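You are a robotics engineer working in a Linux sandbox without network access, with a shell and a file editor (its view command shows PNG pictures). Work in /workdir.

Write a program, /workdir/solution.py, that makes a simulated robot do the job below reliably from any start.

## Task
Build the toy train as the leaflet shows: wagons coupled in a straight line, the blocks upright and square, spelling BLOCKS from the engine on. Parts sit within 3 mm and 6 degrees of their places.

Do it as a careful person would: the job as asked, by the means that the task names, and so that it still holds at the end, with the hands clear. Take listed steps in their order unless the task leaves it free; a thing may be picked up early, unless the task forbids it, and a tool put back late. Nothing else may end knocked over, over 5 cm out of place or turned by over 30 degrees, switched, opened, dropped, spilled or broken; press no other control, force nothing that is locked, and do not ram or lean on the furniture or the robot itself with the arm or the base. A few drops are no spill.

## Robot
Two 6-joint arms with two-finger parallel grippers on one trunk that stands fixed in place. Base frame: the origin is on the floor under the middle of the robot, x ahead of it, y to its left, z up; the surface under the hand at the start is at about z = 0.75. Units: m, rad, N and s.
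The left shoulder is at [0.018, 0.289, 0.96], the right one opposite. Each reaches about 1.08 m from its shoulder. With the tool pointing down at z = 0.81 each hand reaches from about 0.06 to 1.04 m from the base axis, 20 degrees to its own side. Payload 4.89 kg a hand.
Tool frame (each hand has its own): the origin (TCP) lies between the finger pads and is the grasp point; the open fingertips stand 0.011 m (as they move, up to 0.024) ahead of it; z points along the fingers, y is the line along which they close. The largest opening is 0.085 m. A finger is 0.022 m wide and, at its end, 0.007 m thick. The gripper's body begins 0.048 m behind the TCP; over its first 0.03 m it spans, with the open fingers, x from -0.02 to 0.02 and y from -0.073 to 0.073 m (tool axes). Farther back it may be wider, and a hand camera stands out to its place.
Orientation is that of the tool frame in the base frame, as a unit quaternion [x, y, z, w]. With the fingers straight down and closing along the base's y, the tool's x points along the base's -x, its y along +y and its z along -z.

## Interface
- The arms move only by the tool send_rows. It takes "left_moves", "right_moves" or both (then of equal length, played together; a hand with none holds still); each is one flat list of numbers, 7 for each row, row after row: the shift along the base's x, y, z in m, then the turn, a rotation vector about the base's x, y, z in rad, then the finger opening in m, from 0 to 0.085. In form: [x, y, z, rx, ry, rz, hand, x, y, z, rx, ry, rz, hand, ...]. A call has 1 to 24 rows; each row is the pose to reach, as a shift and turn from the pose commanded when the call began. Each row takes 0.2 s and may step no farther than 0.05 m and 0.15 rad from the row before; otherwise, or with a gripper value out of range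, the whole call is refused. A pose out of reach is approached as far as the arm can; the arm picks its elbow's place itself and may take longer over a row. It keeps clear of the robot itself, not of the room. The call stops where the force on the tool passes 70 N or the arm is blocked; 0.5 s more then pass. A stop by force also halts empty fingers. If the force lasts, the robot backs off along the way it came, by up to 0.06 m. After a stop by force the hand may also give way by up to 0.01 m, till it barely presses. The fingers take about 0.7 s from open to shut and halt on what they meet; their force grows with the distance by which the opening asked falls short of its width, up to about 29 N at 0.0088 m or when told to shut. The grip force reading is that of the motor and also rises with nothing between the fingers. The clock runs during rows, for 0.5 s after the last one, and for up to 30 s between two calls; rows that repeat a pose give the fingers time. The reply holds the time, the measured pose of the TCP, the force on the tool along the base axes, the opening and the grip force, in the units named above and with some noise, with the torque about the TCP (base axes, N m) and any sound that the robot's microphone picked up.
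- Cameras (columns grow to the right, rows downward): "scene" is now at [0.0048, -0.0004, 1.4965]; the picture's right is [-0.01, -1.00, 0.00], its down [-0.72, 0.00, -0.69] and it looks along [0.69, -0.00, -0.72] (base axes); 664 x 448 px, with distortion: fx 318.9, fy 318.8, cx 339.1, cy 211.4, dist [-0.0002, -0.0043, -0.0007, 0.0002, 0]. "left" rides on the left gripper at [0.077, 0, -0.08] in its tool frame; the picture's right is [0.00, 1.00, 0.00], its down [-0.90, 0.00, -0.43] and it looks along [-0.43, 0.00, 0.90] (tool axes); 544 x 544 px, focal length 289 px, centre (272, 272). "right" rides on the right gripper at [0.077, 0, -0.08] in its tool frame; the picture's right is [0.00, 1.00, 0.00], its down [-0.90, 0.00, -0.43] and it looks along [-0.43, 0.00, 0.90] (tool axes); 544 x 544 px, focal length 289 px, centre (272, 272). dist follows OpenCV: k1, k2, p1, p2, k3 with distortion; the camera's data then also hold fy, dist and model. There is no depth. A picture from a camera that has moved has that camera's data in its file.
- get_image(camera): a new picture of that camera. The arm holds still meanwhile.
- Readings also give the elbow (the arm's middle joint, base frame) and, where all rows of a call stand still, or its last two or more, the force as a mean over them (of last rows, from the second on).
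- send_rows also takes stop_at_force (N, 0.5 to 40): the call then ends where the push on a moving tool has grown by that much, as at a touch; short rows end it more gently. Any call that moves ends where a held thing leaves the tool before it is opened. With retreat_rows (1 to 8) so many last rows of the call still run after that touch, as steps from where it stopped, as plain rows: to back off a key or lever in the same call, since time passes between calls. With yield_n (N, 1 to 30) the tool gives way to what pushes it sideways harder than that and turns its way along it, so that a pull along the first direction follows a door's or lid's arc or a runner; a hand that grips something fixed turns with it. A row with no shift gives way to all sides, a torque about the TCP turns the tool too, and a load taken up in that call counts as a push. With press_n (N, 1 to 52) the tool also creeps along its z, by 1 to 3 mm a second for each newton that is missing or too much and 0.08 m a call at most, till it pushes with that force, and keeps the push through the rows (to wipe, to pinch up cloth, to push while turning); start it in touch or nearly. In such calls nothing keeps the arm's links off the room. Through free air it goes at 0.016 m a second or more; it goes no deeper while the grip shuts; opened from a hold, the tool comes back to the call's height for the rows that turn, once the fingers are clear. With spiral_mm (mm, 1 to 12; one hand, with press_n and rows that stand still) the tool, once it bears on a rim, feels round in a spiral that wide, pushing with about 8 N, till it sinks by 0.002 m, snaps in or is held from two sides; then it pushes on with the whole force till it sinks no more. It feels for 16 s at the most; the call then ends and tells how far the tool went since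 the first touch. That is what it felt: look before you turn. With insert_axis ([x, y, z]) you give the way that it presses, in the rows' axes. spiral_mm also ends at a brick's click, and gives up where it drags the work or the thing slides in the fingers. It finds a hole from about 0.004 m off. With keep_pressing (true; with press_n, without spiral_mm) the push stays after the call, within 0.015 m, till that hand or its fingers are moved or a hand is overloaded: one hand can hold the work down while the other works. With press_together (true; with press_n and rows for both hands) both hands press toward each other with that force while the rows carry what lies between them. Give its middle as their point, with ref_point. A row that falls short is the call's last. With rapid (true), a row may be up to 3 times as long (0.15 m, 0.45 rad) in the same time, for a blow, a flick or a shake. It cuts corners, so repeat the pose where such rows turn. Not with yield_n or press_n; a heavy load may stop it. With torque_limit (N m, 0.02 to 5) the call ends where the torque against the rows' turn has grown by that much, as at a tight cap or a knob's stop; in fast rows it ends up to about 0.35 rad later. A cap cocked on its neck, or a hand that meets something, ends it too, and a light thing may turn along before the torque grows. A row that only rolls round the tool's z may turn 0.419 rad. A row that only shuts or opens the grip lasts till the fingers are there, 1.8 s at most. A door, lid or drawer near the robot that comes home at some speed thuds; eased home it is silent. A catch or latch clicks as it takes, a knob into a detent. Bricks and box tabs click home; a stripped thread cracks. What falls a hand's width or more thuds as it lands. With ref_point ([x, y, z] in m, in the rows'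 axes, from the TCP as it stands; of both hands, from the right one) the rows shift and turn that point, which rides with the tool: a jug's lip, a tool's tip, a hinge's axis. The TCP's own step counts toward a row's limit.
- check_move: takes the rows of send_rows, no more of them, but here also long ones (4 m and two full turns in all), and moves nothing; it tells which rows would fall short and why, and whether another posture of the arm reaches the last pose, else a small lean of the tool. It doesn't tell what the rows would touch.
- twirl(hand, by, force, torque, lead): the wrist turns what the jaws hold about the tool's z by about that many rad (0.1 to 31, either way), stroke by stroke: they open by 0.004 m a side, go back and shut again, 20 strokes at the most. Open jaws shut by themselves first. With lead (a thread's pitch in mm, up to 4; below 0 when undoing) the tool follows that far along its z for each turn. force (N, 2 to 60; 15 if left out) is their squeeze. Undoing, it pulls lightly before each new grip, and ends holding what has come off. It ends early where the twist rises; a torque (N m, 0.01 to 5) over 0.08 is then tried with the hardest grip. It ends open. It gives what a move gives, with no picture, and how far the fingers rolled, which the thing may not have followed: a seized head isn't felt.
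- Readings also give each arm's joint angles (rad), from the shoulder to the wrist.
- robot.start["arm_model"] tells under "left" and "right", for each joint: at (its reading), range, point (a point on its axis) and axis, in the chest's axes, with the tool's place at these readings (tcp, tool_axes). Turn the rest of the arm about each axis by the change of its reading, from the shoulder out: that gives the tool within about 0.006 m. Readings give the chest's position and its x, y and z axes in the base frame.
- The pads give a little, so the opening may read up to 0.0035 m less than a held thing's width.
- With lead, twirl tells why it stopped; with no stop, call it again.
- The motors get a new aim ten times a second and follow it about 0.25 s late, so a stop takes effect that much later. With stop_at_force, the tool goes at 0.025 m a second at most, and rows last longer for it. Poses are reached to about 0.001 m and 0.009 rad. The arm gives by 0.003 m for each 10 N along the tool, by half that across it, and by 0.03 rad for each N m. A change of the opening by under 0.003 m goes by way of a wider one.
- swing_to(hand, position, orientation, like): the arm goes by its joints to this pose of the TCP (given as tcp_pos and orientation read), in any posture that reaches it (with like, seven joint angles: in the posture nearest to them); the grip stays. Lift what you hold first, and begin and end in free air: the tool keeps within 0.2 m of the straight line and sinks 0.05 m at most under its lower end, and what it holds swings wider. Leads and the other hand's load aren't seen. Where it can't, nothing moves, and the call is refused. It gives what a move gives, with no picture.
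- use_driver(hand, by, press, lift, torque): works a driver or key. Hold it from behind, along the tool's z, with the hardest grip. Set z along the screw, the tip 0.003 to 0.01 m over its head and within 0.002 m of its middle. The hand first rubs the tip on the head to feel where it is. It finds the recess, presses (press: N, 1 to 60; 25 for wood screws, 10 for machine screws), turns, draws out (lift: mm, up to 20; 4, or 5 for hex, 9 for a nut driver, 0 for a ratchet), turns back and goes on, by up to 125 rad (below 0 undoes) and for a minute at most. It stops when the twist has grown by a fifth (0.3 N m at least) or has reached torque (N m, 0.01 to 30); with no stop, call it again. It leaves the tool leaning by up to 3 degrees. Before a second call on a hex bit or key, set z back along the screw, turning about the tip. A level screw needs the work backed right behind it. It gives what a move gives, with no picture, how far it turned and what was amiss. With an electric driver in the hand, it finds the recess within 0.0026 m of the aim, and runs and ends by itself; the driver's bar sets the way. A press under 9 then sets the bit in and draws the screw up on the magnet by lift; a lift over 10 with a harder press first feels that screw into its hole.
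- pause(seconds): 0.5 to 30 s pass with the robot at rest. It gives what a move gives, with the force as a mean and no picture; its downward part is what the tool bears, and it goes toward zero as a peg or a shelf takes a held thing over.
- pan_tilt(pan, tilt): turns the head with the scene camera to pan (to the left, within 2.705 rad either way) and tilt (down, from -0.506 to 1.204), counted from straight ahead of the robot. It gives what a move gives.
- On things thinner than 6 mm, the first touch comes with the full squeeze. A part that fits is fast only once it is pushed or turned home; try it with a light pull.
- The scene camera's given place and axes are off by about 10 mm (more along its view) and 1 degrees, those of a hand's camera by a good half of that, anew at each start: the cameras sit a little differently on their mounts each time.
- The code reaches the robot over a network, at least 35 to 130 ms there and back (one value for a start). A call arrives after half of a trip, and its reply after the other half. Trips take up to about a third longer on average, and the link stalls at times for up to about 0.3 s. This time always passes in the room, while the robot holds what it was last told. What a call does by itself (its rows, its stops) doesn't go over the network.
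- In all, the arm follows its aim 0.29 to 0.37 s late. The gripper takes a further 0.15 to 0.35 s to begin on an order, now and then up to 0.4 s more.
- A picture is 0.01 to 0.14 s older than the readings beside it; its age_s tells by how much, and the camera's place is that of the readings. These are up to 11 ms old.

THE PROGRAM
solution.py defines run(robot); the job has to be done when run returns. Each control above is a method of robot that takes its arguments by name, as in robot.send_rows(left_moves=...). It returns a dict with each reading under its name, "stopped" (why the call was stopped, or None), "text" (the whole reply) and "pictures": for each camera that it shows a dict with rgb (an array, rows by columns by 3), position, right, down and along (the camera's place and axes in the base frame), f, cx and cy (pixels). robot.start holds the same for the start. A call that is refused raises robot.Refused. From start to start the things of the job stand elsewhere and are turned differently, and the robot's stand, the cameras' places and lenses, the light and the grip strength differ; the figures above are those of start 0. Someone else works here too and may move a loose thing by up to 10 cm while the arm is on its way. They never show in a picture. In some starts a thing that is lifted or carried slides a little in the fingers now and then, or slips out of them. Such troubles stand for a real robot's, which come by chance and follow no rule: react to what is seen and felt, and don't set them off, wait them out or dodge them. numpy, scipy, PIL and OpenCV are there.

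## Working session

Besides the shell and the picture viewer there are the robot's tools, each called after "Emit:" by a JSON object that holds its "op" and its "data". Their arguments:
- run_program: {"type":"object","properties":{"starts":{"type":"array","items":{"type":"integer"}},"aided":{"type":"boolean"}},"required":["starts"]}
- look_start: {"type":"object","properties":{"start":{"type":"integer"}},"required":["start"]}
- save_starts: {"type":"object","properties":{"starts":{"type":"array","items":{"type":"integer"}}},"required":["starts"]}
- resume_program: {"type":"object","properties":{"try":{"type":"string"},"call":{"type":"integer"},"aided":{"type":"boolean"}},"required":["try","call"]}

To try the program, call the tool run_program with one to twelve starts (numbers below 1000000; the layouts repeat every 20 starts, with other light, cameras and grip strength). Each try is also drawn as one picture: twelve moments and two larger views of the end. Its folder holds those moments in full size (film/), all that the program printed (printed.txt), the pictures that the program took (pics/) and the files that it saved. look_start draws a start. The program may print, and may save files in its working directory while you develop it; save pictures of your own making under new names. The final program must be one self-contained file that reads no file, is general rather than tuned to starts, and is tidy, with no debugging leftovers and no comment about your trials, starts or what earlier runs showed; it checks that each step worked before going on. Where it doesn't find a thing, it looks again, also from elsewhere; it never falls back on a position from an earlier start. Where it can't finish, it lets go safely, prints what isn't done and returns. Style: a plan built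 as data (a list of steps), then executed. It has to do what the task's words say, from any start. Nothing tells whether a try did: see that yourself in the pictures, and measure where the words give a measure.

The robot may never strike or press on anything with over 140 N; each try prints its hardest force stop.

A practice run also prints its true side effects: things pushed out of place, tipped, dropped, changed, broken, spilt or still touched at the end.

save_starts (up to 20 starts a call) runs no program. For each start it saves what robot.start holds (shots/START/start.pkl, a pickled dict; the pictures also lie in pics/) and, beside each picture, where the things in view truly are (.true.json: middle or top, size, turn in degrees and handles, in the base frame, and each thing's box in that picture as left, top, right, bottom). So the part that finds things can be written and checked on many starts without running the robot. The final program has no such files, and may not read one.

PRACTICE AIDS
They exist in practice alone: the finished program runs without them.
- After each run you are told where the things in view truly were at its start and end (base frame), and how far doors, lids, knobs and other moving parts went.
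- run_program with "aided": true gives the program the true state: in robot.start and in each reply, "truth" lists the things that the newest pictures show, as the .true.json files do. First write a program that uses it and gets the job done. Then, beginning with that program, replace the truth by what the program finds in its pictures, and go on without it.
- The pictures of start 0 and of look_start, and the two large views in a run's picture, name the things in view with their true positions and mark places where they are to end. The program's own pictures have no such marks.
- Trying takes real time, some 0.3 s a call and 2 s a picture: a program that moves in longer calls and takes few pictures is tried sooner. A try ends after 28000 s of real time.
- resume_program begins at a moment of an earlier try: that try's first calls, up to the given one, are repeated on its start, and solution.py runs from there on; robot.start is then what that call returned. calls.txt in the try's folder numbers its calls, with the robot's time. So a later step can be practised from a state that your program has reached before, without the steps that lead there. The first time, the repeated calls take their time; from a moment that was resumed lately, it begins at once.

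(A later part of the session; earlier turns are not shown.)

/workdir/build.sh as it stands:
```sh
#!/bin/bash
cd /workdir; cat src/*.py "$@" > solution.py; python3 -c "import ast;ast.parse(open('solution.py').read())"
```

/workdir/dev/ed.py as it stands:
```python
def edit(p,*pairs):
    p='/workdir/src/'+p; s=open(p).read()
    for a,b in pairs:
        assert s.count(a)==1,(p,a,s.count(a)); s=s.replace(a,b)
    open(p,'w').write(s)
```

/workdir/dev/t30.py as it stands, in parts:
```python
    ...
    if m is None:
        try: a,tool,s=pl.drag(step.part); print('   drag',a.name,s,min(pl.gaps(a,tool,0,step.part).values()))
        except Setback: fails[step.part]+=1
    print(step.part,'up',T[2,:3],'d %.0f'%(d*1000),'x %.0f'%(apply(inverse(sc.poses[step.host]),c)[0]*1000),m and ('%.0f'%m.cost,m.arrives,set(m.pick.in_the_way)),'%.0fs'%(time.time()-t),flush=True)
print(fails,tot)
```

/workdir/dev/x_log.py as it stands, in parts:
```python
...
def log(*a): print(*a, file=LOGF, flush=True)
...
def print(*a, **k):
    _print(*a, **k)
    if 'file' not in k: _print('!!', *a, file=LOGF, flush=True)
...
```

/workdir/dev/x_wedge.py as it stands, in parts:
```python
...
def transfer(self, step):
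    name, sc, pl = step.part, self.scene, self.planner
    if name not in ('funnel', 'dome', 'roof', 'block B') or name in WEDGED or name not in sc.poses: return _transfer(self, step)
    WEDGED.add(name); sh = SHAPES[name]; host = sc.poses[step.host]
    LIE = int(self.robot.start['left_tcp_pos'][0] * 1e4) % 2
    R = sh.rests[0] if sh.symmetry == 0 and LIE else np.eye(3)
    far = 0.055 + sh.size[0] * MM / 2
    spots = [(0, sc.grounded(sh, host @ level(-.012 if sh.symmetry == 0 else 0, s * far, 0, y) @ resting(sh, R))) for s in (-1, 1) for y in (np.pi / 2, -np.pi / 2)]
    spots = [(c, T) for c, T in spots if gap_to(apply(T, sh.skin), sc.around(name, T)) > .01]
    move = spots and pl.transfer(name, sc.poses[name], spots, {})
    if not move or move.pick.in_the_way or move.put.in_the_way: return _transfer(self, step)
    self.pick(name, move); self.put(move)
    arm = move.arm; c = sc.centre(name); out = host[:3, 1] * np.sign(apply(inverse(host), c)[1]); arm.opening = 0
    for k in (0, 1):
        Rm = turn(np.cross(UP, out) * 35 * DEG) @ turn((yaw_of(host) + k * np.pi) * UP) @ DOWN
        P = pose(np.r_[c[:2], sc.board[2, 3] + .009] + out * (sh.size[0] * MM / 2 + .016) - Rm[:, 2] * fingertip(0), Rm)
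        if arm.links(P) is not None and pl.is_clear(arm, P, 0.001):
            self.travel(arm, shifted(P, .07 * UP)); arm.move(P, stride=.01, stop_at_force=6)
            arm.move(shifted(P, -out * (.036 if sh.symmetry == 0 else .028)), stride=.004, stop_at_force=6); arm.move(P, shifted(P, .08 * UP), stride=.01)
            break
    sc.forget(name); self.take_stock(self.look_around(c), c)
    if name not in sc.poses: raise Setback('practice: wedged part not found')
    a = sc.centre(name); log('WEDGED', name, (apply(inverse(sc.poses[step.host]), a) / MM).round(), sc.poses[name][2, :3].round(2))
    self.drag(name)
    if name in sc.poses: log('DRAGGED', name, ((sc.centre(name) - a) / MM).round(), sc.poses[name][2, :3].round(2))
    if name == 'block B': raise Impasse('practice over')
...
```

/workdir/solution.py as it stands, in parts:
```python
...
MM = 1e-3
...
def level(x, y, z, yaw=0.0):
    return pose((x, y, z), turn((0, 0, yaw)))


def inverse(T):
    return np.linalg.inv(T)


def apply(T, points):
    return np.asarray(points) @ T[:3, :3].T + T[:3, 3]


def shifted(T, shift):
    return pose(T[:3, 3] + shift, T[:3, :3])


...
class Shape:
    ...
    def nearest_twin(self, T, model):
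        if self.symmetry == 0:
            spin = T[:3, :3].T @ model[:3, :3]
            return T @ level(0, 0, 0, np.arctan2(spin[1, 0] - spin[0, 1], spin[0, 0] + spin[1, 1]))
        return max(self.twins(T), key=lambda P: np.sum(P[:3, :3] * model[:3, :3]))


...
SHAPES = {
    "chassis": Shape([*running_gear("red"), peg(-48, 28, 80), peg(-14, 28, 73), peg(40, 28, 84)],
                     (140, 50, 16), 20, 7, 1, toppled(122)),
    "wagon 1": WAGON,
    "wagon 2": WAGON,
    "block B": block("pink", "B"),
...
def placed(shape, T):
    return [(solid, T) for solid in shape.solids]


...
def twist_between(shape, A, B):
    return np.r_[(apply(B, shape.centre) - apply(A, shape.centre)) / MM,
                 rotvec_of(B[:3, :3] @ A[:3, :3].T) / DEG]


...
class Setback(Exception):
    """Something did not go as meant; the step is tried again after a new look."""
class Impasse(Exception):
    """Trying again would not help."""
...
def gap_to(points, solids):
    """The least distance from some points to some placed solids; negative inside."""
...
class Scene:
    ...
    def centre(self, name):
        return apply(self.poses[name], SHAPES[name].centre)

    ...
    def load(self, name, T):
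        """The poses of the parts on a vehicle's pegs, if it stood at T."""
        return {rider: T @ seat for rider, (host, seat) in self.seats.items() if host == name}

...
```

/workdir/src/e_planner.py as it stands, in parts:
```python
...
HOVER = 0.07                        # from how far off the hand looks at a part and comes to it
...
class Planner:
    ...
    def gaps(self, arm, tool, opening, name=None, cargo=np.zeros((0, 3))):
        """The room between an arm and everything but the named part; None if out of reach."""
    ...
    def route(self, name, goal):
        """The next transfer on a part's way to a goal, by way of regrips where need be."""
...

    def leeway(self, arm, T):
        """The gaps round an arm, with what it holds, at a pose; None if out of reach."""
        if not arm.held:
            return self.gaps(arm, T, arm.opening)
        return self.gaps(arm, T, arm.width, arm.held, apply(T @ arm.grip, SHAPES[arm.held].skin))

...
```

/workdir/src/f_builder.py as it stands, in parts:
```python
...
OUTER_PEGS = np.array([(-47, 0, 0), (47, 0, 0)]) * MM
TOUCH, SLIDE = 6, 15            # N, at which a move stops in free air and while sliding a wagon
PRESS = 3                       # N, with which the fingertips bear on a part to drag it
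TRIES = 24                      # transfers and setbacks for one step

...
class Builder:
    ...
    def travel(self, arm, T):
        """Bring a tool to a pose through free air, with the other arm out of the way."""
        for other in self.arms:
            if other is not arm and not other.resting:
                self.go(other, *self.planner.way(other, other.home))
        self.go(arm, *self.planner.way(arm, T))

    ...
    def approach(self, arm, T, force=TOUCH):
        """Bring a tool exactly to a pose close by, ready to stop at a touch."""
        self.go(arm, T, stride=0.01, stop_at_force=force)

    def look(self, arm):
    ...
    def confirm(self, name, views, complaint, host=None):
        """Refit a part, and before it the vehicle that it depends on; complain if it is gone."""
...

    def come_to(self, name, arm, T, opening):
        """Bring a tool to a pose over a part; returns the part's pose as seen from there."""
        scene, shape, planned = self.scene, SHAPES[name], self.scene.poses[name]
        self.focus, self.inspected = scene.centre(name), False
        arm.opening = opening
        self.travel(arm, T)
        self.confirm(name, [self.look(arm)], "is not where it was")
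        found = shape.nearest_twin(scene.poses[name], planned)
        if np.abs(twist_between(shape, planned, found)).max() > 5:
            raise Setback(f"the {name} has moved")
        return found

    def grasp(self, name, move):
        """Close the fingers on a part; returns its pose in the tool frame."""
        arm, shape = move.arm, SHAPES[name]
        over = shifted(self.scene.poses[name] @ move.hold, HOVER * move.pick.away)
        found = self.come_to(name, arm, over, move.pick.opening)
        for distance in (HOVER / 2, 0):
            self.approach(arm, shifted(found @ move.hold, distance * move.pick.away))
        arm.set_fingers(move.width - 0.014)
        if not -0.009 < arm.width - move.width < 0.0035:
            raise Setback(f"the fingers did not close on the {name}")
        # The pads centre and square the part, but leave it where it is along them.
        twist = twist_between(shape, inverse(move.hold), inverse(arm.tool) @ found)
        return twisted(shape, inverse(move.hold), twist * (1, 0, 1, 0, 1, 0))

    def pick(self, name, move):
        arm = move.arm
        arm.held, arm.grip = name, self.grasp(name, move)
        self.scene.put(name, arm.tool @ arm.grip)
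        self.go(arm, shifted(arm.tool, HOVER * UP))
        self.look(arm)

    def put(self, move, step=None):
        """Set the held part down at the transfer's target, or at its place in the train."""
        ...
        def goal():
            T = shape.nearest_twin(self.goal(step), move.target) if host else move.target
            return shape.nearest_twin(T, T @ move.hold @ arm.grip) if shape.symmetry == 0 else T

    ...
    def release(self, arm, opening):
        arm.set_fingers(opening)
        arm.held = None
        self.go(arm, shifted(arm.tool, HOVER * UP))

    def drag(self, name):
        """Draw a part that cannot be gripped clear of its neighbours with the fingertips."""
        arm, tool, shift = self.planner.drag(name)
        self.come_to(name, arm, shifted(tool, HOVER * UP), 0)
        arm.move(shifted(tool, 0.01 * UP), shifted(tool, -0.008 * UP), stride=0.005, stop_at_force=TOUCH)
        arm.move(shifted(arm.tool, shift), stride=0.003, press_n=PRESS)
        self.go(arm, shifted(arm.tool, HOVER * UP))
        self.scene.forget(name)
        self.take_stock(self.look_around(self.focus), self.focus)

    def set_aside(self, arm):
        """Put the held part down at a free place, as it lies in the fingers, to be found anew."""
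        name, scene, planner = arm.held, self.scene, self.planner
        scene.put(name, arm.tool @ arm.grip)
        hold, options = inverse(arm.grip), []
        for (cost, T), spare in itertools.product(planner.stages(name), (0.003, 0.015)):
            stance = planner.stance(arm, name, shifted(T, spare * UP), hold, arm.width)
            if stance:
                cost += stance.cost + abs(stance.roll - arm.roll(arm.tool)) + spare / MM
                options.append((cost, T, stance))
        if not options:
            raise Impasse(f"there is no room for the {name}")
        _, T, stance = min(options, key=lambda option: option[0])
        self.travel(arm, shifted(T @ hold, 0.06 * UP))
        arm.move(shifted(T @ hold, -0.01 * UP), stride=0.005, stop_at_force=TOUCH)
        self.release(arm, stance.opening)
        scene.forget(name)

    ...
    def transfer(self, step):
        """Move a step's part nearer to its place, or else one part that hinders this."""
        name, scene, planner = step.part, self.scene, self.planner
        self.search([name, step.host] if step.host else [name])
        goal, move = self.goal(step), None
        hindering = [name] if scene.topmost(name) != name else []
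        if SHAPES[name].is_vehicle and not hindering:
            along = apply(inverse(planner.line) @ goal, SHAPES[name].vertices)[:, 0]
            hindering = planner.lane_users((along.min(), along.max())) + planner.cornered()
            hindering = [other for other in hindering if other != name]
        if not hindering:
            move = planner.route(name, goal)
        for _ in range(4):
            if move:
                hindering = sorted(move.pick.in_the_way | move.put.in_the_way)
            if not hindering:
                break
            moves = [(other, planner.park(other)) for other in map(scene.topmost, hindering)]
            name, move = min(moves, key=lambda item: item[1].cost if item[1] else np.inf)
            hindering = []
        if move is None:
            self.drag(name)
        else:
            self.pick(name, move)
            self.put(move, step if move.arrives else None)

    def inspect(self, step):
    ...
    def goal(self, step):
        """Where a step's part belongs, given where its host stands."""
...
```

```bash
cd /workdir && for s in 245 222 275; do echo == $s; grep -A14 'WEDGED' runs/024_start$s/log.txt | grep 'WEDGED\|send' | cut -c1-150 | head -20; grep 'DRAGGED\|!!' runs/024_start$s/log.txt; done; n=$(grep -n 'does not go down' runs/024_start245/log.txt | cut -d: -f1); sed -n "$((n-62)),$((n+25))p" runs/024_start245/log.txt | grep -v 'track \(block\|cab\|roof\|boiler\|funnel\|wagon\)' | cut -c1-170
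```

```text
== 245
WEDGED roof [-2. 65.  8.] [0. 0. 1.]
   send err 7.8 left t=350 z 0.7996 F [ 0.6 -1.3  1.6] w 0.0001 stopped in row 18 (left hand): the force on the tool changed by as much as 
   send err 5.3 left t=358 z 0.9642 F [-0.1 -0.4 -0.5] w 0.085 
!! mount dome: the dome does not go down to its place
DRAGGED roof [ 1. -0.  0.] [0. 0. 1.]
!! mount block B: the block B did not stay where it was put
!! The train is built.
== 222
WEDGED roof [  1. -64.   8.] [-0.  0.  1.]
   send err 7.8 left t=328 z 0.7996 F [0.3 0.6 0.6] w 0.0002 stopped in row 19 (left hand): the force on the tool changed by as much as 
WEDGED block B [ 2. 72. 18.] [0. 0. 1.]
   send err 8.2 left t=512 z 0.8195 F [-0.4  0.3  1.2] w 0.0001 stopped in row 18 (left hand): the force on the tool changed by as much as 
!! stand chassis: the fingers did not close on the roof
DRAGGED roof [-0. -0.  0.] [-0.  0.  1.]
DRAGGED block B [ 1. -1.  0.] [ 0. -0.  1.]
!! Giving up: practice over
!! Not done: mount block B, mount block L, mount block O, mount block C, mount block K, mount block S, inspect, straighten wagon 2
== 275
WEDGED funnel [-12.  70.  16.] [ 0. -0.  1.]
   send err 7.8 left t=260 z 0.8154 F [-1.1 -0.5  0.5] w 0.0 stopped in row 19 (left hand): the force on the tool changed by as much as 
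WEDGED dome [-12.  44.  11.] [0. 0. 1.]
   send err 8.5 left t=393 z 0.8061 F [-0.4  0.3  0.9] w 0.0 stopped in row 19 (left hand): the force on the tool changed by as much as 
WEDGED roof [-0. 66.  8.] [0. 0. 1.]
   send err 7.8 left t=504 z 0.7995 F [-0.2  0.2  1.3] w 0.0002 stopped in row 19 (left hand): the force on the tool changed by as much as 
WEDGED block B [ -1. -58.  18.] [-0.  0.  1.]
   send err 6.7 right t=684 z 0.8182 F [-0.7 -0.2  0.2] w 0.0 stopped in row 19 (right hand): the force on the tool changed by as much as
DRAGGED funnel [ 3. 24. -3.] [0.99 0.   0.1 ]
DRAGGED dome [-0.  1.  0.] [ 0. -0.  1.]
DRAGGED roof [-0.  0. -0.] [0. 0. 1.]
DRAGGED block B [-1. -0. -0.] [-0.  0.  1.]
!! Giving up: practice over
!! Not done: mount block B, mount block L, mount block O, mount block C, mount block K, mount block S, inspect, straighten wagon 2
   grip funnel [0.85] [-0.2  0.   0.1  0.   0.1 -0. ] w 0.0289
  look 33 left t=181
   track chassis True [0.93] [ 0.  -0.5  0.   0.  -0.  -0. ] 1
   approach err [-0.3 -1.8  0.8] [0.4 0.  0. ]
   grip funnel [0.83, 0.83, 0.69] [ 0.  -0.   0.1  0.2  0.2 -0. ] w 0.0289
  look 34 left t=184
   approach err [-0.4 -0.1  0.3] [0.1 0.  0. ]
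   grip funnel [0.84, 0.84, 0.7] [-0.   0.   0.   0.1  0.  -0. ] w 0.0289
  look 35 left t=187
   release; off [-0.4  0.6 -0.6  0.1 -0.2 -0. ]
   fingers 0.0459 -> 0.0465 [-0.5, -0.1, 0.5]
  look 36 left t=192
   track chassis True [0.93] [ 0.1 -0.3  0.   0.   0.  -0. ] 1
PICK dome left cost 0.6 arrives tilts 7 8 at [0.9279 0.3231 0.7702]
   send err 5.8 left t=196 z 0.8549 F [-1.1 -0.5 -0.6] w 0.0423 
  look 37 left t=196
   track dome True [0.94, 0.93, 0.92, 0.29, 0.29, 0.32, 0.59, 0.5, 0.61, 0.62, 0.64, 0.55, 0.61, 0.54, 0.39, 0.26, 0.92] [-0.1 -0.2 -0.  -0.   0.  -0. ] 1
   approach err [ 1.7 -2.7  2.3] [0.1 0.2 0.1]
   approach err [ 2.6 -0.8 -1.7] [-0.3 -0.2  0.1]
   fingers 0.0100 -> 0.0240 [-0.2, -0.4, 0.2]
   grasped off [-1.8  2.3 -1.2 -0.1 -0.3  0. ]
   grip dome [0.62, 0.93, 0.93] [-0.3 -0.2 -4.3  0.  -1.1 -0. ] w 0.024
  look 38 left t=204
 PUT
   grip dome [0.94] [ 0.2  0.  -0.3 -0.   0.1 -0. ] w 0.024
  look 39 left t=208
   track chassis True [0.92] [ 0.1  0.   0.   0.   0.  -0. ] 1
   approach err [0.4 0.2 0.9] [-0.3 -0.2  0.1]
   grip dome [0.81, 0.81, 0.77] [ 0.1  0.   0.   0.  -0.1 -0. ] w 0.024
  look 40 left t=211
   send err 10.2 left t=213 z 0.8498 F [ 0.4 -1.7  0.1] w 0.024 stopped in row 6 (left hand): the force on the tool changed by as much as w
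   grip dome [0.96] [-0.  -0.  -0.2  0.   0.  -0. ] w 0.024
  look 41 left t=214
   track chassis True [0.91] [0.2 0.9 0.  0.  0.  0.9] 1
   approach err [ 2.1 -1.9 -0.5] [ 0.3 -0.  -0.1]
   grip dome [0.84, 0.84, 0.78] [ 0.2 -0.1 -0.1  0.   0.  -0. ] w 0.024
  look 42 left t=217
   approach err [-0.2 -0.7 -0.1] [-0.2 -0.  -0. ]
   grip dome [0.81, 0.8, 0.75] [-0.   0.1  0.2 -0.  -0.   0. ] w 0.024
  look 43 left t=220
   send err 7.2 left t=222 z 0.8468 F [0.  0.  0.6] w 0.024 stopped in row 7 (left hand): the force on the tool changed by as much as w
   grip dome [0.94] [-0.1 -0.  -0.1  0.   0.  -0. ] w 0.024
  look 44 left t=223
   track chassis True [0.91] [ 0. -0.  0.  0. -0.  0.] 1
   approach err [ 1.2 -0.   1.5] [ 0.3  0.  -0.1]
   grip dome [0.84, 0.83, 0.77] [ 0.1 -0.   0.1  0.  -0.  -0. ] w 0.024
  look 45 left t=226
   approach err [ 0.4  0.2 -0.9] [-0.2 -0.  -0.1]
   grip dome [0.82, 0.82, 0.74] [-0.1  0.   0.1 -0.  -0.   0. ] w 0.024
  look 46 left t=229
   send err 7.4 left t=231 z 0.8470 F [0.5 0.9 1.7] w 0.024 stopped in row 7 (left hand): the force on the tool changed by as much as w
   grip dome [0.96] [-0.1 -0.  -0.1  0.   0.  -0. ] w 0.024
  look 47 left t=232
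   track chassis True [0.9] [ 0.1  0.1  0.   0.  -0.   0. ] 1
   approach err [ 0.1 -1.7 -0.5] [-0.1  0.  -0.2]
   grip dome [0.85, 0.83, 0.76] [ 0.1  0.   0.1 -0.   0.   0. ] w 0.024
  look 48 left t=235
   approach err [ 0.8  0.5 -0.1] [ 0.3  0.1 -0.1]
   grip dome [0.83, 0.83, 0.82] [-0.  -0.1  0.   0.  -0.  -0. ] w 0.024
  look 49 left t=238
   send err 7.1 left t=240 z 0.8466 F [-0.2  0.3  0.1] w 0.024 stopped in row 7 (left hand): the force on the tool changed by as much as w
!! mount dome: the dome does not go down to its place
RECOVER {'thoroughly': False}
   send err 14.3 left t=248 z 0.7848 F [1.1 0.7 0.2] w 0.024 stopped in row 14 (left hand): the force on the tool changed by as much as 
   release; off [  97.8   -6.5 -124.7    0.3    0.4   -1.4]
   fingers 0.0420 -> 0.0427 [-0.7, -0.3, 0.0]
  look 50 left t=255
  look 51 left t=259
  look 52 left t=263
   track chassis True [0.81] [-0.4  0.2  0.   0.  -0.   0. ] 3
   find dome True 1s 32 0.95 ([0.6927, 0.1964, 0.7701], -34.8, [0.0, -0.0, 1.0])
PICK dome left cost 0.2 arrives tilts 0 0 at [0.6927 0.1964 0.7701]
   send err 5.6 left t=268 z 0.8606 F [-0.6  0.8  0. ] w 0.0415 
  look 53 left t=268
   track dome True [0.91, 0.94, 0.93, 0.57, 0.57, 0.54, 0.64, 0.3, 0.25, 0.27, 0.32, 0.34, 0.59, 0.51, 0.55, 0.23, 0.96] [ 0.4  0.4 -0.  -0.  -0.   0. ] 1
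   approach err [ 1.   2.4 -2.7] [ 0.2 -0.1 -0.1]
   approach err [ 0.5  1.1 -0.9] [ 0.  -0.1 -0.1]
   fingers 0.0099 -> 0.0237 [1.3, 0.0, -0.1]
   grasped off [-1.2 -0.4 -1.   0.1 -0.   0. ]
   grip dome [0.99] [-0.1 -0.1 -0.7  0.  -0.   0. ] w 0.0237
```

```bash
cd /workdir && export OMP_NUM_THREADS=1 OPENBLAS_NUM_THREADS=1 && python3 - <<'EOF'
import re
exec(open('/workdir/dev/ed.py').read())
p='/workdir/src/e_planner.py'; s=open(p).read(); a=s.index('    def drag(self'); b=s.index('    def leeway(')
s=s[:a]+'''    def evasions(self, name):
        """Ways to slide a vehicle away from a part: the vehicle, its shift, a handle and its grip."""
        scene = self.scene
        skin = apply(scene.poses[name], SHAPES[name].skin)
        for vehicle in sorted(self.fixed - scene.seats.keys() - {name}):
            T = scene.poses[vehicle]
            if gap_to(skin, placed(SHAPES[vehicle], T)) < 0.015:
                shift = -0.018 * np.sign(apply(inverse(T), scene.centre(name))[1]) * T[:3, 1]
                for handle, P in {vehicle: T, **scene.load(vehicle, T)}.items():
                    move = self.transfer(handle, P, [(0, P)], {})
                    if move and not move.pick.in_the_way:
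                        yield vehicle, shift, handle, move

'''+s[b:]; open(p,'w').write(s)
p='/workdir/src/f_builder.py'; s=open(p).read(); a=s.index('    def drag(self'); b=s.index('    def set_aside(')
s=s[:a]+'''    def make_room(self, name):
        """Slide the train aside if a part lies so close to it that it cannot be gripped."""
        for vehicle, shift, handle, move in self.planner.evasions(name):
            self.grasp(handle, move)
            self.approach(move.arm, shifted(move.arm.tool, shift), SLIDE)
            self.scene.put(vehicle, shifted(self.scene.poses[vehicle], shift))
            self.release(move.arm, move.put.opening)
            return

'''+s[b:]
a=s.index('    def come_to(self'); b=s.index('        for distance in (HOVER / 2, 0):')
s=s[:a]+'''    def grasp(self, name, move):
        """Close the fingers on a part; returns its pose in the tool frame."""
        arm, scene, shape = move.arm, self.scene, SHAPES[name]
        planned = scene.poses[name]
        self.focus, self.inspected = scene.centre(name), False
        arm.opening = move.pick.opening
        self.travel(arm, shifted(planned @ move.hold, HOVER * move.pick.away))
        self.confirm(name, [self.look(arm)], "is not where it was")
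        found = shape.nearest_twin(scene.poses[name], planned)
        if np.abs(twist_between(shape, planned, found)).max() > 5:
            raise Setback(f"the {name} has moved")
'''+s[b:]
open(p,'w').write(s)
edit('f_builder.py',
('''        if move is None:
            self.drag(name)
        else:
            self.pick(name, move)
            self.put(move, step if move.arrives else None)
''','''        if move is None:
            self.make_room(name)
            raise Setback(f"there was no way to take the {name}")
        self.pick(name, move)
        self.put(move, step if move.arrives else None)
'''),
('''PRESS = 3                       # N, with which the fingertips bear on a part to drag it
''',''),
('while sliding a wagon','while sliding a vehicle'))
edit('../dev/t30.py',("""        try: a,tool,s=pl.drag(step.part); print('   drag',a.name,s,min(pl.gaps(a,tool,0,step.part).values()))
        except Setback: fails[step.part]+=1
""","""        e=next(pl.evasions(step.part),None)
        if e: sc.put(e[0],shifted(sc.poses[e[0]],e[1])); m2=pl.route(step.part,B.goal(step)); print('   evade',e[0],e[2],round(e[3].cost),m2 and round(m2.cost))
        else: fails[step.part]+=1
"""))
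edit('../dev/x_wedge.py',("""    self.drag(name)
    if name in sc.poses: log('DRAGGED', name, ((sc.centre(name) - a) / MM).round(), sc.poses[name][2, :3].round(2))
    if name == 'block B': raise Impasse('practice over')
""","""    self.make_room(name)
    raise Setback('practice: made room for ' + name)
"""),("('funnel', 'dome', 'roof', 'block B')","('funnel', 'dome', 'block L', 'block S')"),
("host @ level(-.012 if sh.symmetry == 0 else 0,","host @ level(-.012 if sh.symmetry == 0 else .02 * (name == 'block S'),"),
("for y in (np.pi / 2, -np.pi / 2)]","for y in (np.pi / 2, -np.pi / 2, 0, np.pi)]"),
("(.036 if sh.symmetry == 0 else .028)","(.040 if sh.symmetry == 0 else .028)"))
EOF
(timeout 560 python3 dev/t30.py 1 40 > /tmp/a.txt 2>&1 & timeout 560 python3 dev/t30.py 2 40 > /tmp/b.txt 2>&1; wait); cat /tmp/a.txt /tmp/b.txt | grep 'None\|Counter\|Error\|evade' | cut -c1-110; ./build.sh dev/x_log.py dev/x_wedge.py && python3 -c "import ast;ast.parse(open('solution.py').read())"
```

```text
   evade chassis chassis 16 23
dome up [0. 1. 0.] d 40 x -19 None 9s
   evade wagon 1 wagon 1 1 61
block C up [0. 1. 0.] d 41 x -81 None 8s
   evade chassis chassis 10 2
dome up [0. 0. 1.] d 39 x -18 None 5s
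   evade chassis chassis 1 37
dome up [0. 1. 0.] d 48 x -44 None 11s
   evade chassis boiler 1 51
funnel up [ 0.  0. -1.] d 35 x -14 None 14s
Counter() Counter({'funnel': 7, 'dome': 6, 'block L': 5, 'block C': 5, 'cab': 4, 'roof': 3, 'block B': 3, 'blo
   evade chassis boiler 1 39
dome up [0. 1. 0.] d 39 x 14 None 10s
   evade chassis boiler 1 56
dome up [ 0.  0. -1.] d 38 x 5 None 16s
   evade chassis chassis 39 20
roof up [0. 1. 0.] d 47 x 34 None 4s
   evade chassis boiler 2 23
roof up [0. 1. 0.] d 44 x 11 None 7s
   evade chassis boiler 1 42
dome up [0. 1. 0.] d 37 x -9 None 9s
   evade chassis chassis 13 26
funnel up [0.    0.995 0.105] d 46 x -16 None 8s
Counter() Counter({'dome': 7, 'cab': 6, 'funnel': 4, 'roof': 4, 'block B': 3, 'block S': 3, 'block K': 3, 'blo
```

```bash
cd /workdir; cp -r src src_v5; wc -l src/*.py solution.py; cat dev/x_wedge.py; cat dev/x_log.py; ls
```

```text
   274 src/a_geometry.py
   475 src/b_vision.py
   149 src/c_arm.py
   282 src/d_scene.py
   309 src/e_planner.py
   463 src/f_builder.py
  2035 solution.py
  3987 total

# practice only: push the part between the wheels before it is mounted, then force a drag
WEDGED = set()
_transfer = Builder.transfer
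def transfer(self, step):
    name, sc, pl = step.part, self.scene, self.planner
    if name not in ('funnel', 'dome', 'block L', 'block S') or name in WEDGED or name not in sc.poses: return _transfer(self, step)
    WEDGED.add(name); sh = SHAPES[name]; host = sc.poses[step.host]
    LIE = int(self.robot.start['left_tcp_pos'][0] * 1e4) % 2
    R = sh.rests[0] if sh.symmetry == 0 and LIE else np.eye(3)
    far = 0.055 + sh.size[0] * MM / 2
    spots = [(0, sc.grounded(sh, host @ level(-.012 if sh.symmetry == 0 else .02 * (name == 'block S'), s * far, 0, y) @ resting(sh, R))) for s in (-1, 1) for y in (np.pi / 2, -np.pi / 2, 0, np.pi)]
    spots = [(c, T) for c, T in spots if gap_to(apply(T, sh.skin), sc.around(name, T)) > .01]
    move = spots and pl.transfer(name, sc.poses[name], spots, {})
    if not move or move.pick.in_the_way or move.put.in_the_way: return _transfer(self, step)
    self.pick(name, move); self.put(move)
    arm = move.arm; c = sc.centre(name); out = host[:3, 1] * np.sign(apply(inverse(host), c)[1]); arm.opening = 0
    for k in (0, 1):
        Rm = turn(np.cross(UP, out) * 35 * DEG) @ turn((yaw_of(host) + k * np.pi) * UP) @ DOWN
        P = pose(np.r_[c[:2], sc.board[2, 3] + .009] + out * (sh.size[0] * MM / 2 + .016) - Rm[:, 2] * fingertip(0), Rm)
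        if arm.links(P) is not None and pl.is_clear(arm, P, 0.001):
            self.travel(arm, shifted(P, .07 * UP)); arm.move(P, stride=.01, stop_at_force=6)
            arm.move(shifted(P, -out * (.040 if sh.symmetry == 0 else .028)), stride=.004, stop_at_force=6); arm.move(P, shifted(P, .08 * UP), stride=.01)
            break
    sc.forget(name); self.take_stock(self.look_around(c), c)
    if name not in sc.poses: raise Setback('practice: wedged part not found')
    a = sc.centre(name); log('WEDGED', name, (apply(inverse(sc.poses[step.host]), a) / MM).round(), sc.poses[name][2, :3].round(2))
    self.make_room(name)
    raise Setback('practice: made room for ' + name)
Builder.transfer = transfer


import pickle, time, traceback
np.set_printoptions(suppress=True, linewidth=200)
LOGF = open('log.txt', 'w'); PICS = []; SCORES = []
def log(*a): print(*a, file=LOGF, flush=True)
_judge = judge
def judge(*a):
    r = _judge(*a); SCORES.append(r and round(r, 2)); return r
def wrap(cls, name, before=None, after=None):
    f = getattr(cls, name)
    def g(self, *a, **k):
        c = before(self, *a, **k) if before else None
        r = f(self, *a, **k)
        if after: after(self, r, c, *a, **k)
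        return r
    setattr(cls, name, g)
def _send(s, r, c, poses, **o):
    if not poses: return
    F = np.array(s.reply[s.name + '_contact_force'])
    e = np.linalg.norm((poses[-1] - s.tool)[:3, 3]) / MM
    if r or abs(F).max() > 3 or e > 5: log('   send', 'err %.1f' % e, s.name, 't=%.0f' % s.reply['time'], 'z %.4f' % s.tool[2, 3], 'F', F, 'w', s.width, (r or '')[:75])
wrap(Arm, 'send', after=_send)
wrap(Arm, 'set_fingers', after=lambda s, r, c, o: log('   fingers %.4f -> %.4f' % (o, s.width), s.reply[s.name + '_contact_force']))
wrap(Scene, 'track', lambda s, n, v: (SCORES.clear(), s.poses[n])[1], lambda s, r, c, n, v: v and log('   track', n, r, SCORES, twist_between(SHAPES[n], c, s.poses[n]).round(1), len(v)))
wrap(Scene, 'find', lambda s, *a: (SCORES.clear(), time.process_time())[1], lambda s, r, c, n, o, t: log('   find', n, t, '%.0fs' % (time.process_time() - c), len(SCORES), max([x or 0 for x in SCORES] + [0]), n in s.poses and (s.centre(n).round(4).tolist(), round(yaw_of(s.poses[n]) / DEG, 1), s.poses[n][2, :3].round(2).tolist())))
def _grip(s, r, c, arm, view):
    log('   grip', arm.held, SCORES, twist_between(SHAPES[arm.held], c, arm.grip).round(1), 'w', arm.width)
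wrap(Builder, 'measure_grip', lambda s, arm, view: (SCORES.clear(), arm.grip)[1], _grip)
def _look(s, v, c, arm):
    PICS.append(dict(image=np.uint8(v.image), given=v.given, pose=v.pose, hand=v.hand, width=arm.width, held=arm.held, grip=arm.grip, poses=dict(s.scene.poses), board=s.scene.board, seats=dict(s.scene.seats), case=s.scene.case, colour=arm.colour, line=s.planner.line, focus=s.focus))
    log('  look %d' % (len(PICS) - 1), arm.name, 't=%.0f' % arm.reply['time'])
    p = PICS[-1]; p['image'] = cv2.imencode('.png', p['image'])[1]
    pickle.dump(p, open('looks.pkl', 'ab')); p['image'] = None
wrap(Builder, 'look', after=_look)
def _pick(s, n, m):
    log('PICK', n, m.arm.name, 'cost %.1f' % m.cost, 'arrives' if m.arrives else 'STAGE %s' % m.target[:3, 3].round(3), 'tilts %.0f %.0f' % (angle_between((s.scene.poses[n] @ m.hold)[:3, 2], -UP) / DEG, angle_between((m.target @ m.hold)[:3, 2], -UP) / DEG), 'at', s.scene.centre(n).round(4))
wrap(Builder, 'grasp', _pick, lambda s, r, c, n, m: log('   grasped off', twist_between(SHAPES[n], inverse(m.hold), inverse(m.arm.tool) @ SHAPES[n].nearest_twin(s.scene.poses[n], m.arm.tool @ r)).round(1)))
wrap(Builder, 'approach', after=lambda s, r, c, a, T, *f: log('   approach err', ((a.tool - T)[:3, 3] / MM).round(1), (rotvec_of(a.tool[:3, :3] @ T[:3, :3].T) / DEG).round(1)))
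wrap(Builder, 'put', lambda s, m, st=None: log(' PUT'))
wrap(Builder, 'release', lambda s, a, o: a.held and log('   release; off', twist_between(SHAPES[a.held], s.scene.poses[a.held], a.tool @ a.grip).round(1)))
wrap(Builder, 'recover', lambda s, st, **k: log('RECOVER', k))
wrap(Builder, 'inspect', lambda s, st: log('INSPECT'), lambda s, r, c, st: log('   out of line', [(t.part, round(out_of_line(s.scene.poses[t.part], s.goal(t)) / MM, 1)) for t in PLAN[-2:] if t.part in s.scene.poses and 'chassis' in s.scene.poses]))
wrap(Builder, 'straighten', lambda s, st: log('STRAIGHTEN', st.part))
_print = print
def print(*a, **k):
    _print(*a, **k)
    if 'file' not in k: _print('!!', *a, file=LOGF, flush=True)
_run = run
def run(robot):
    t = time.process_time()
    try: _run(robot)
    finally: log('cpu', time.process_time() - t)
build.sh
dev
pics
runs
shots
solution.py
src
src_v1
src_v2
src_v3
src_v4
src_v5
start0
truth.py
xlib.py
```

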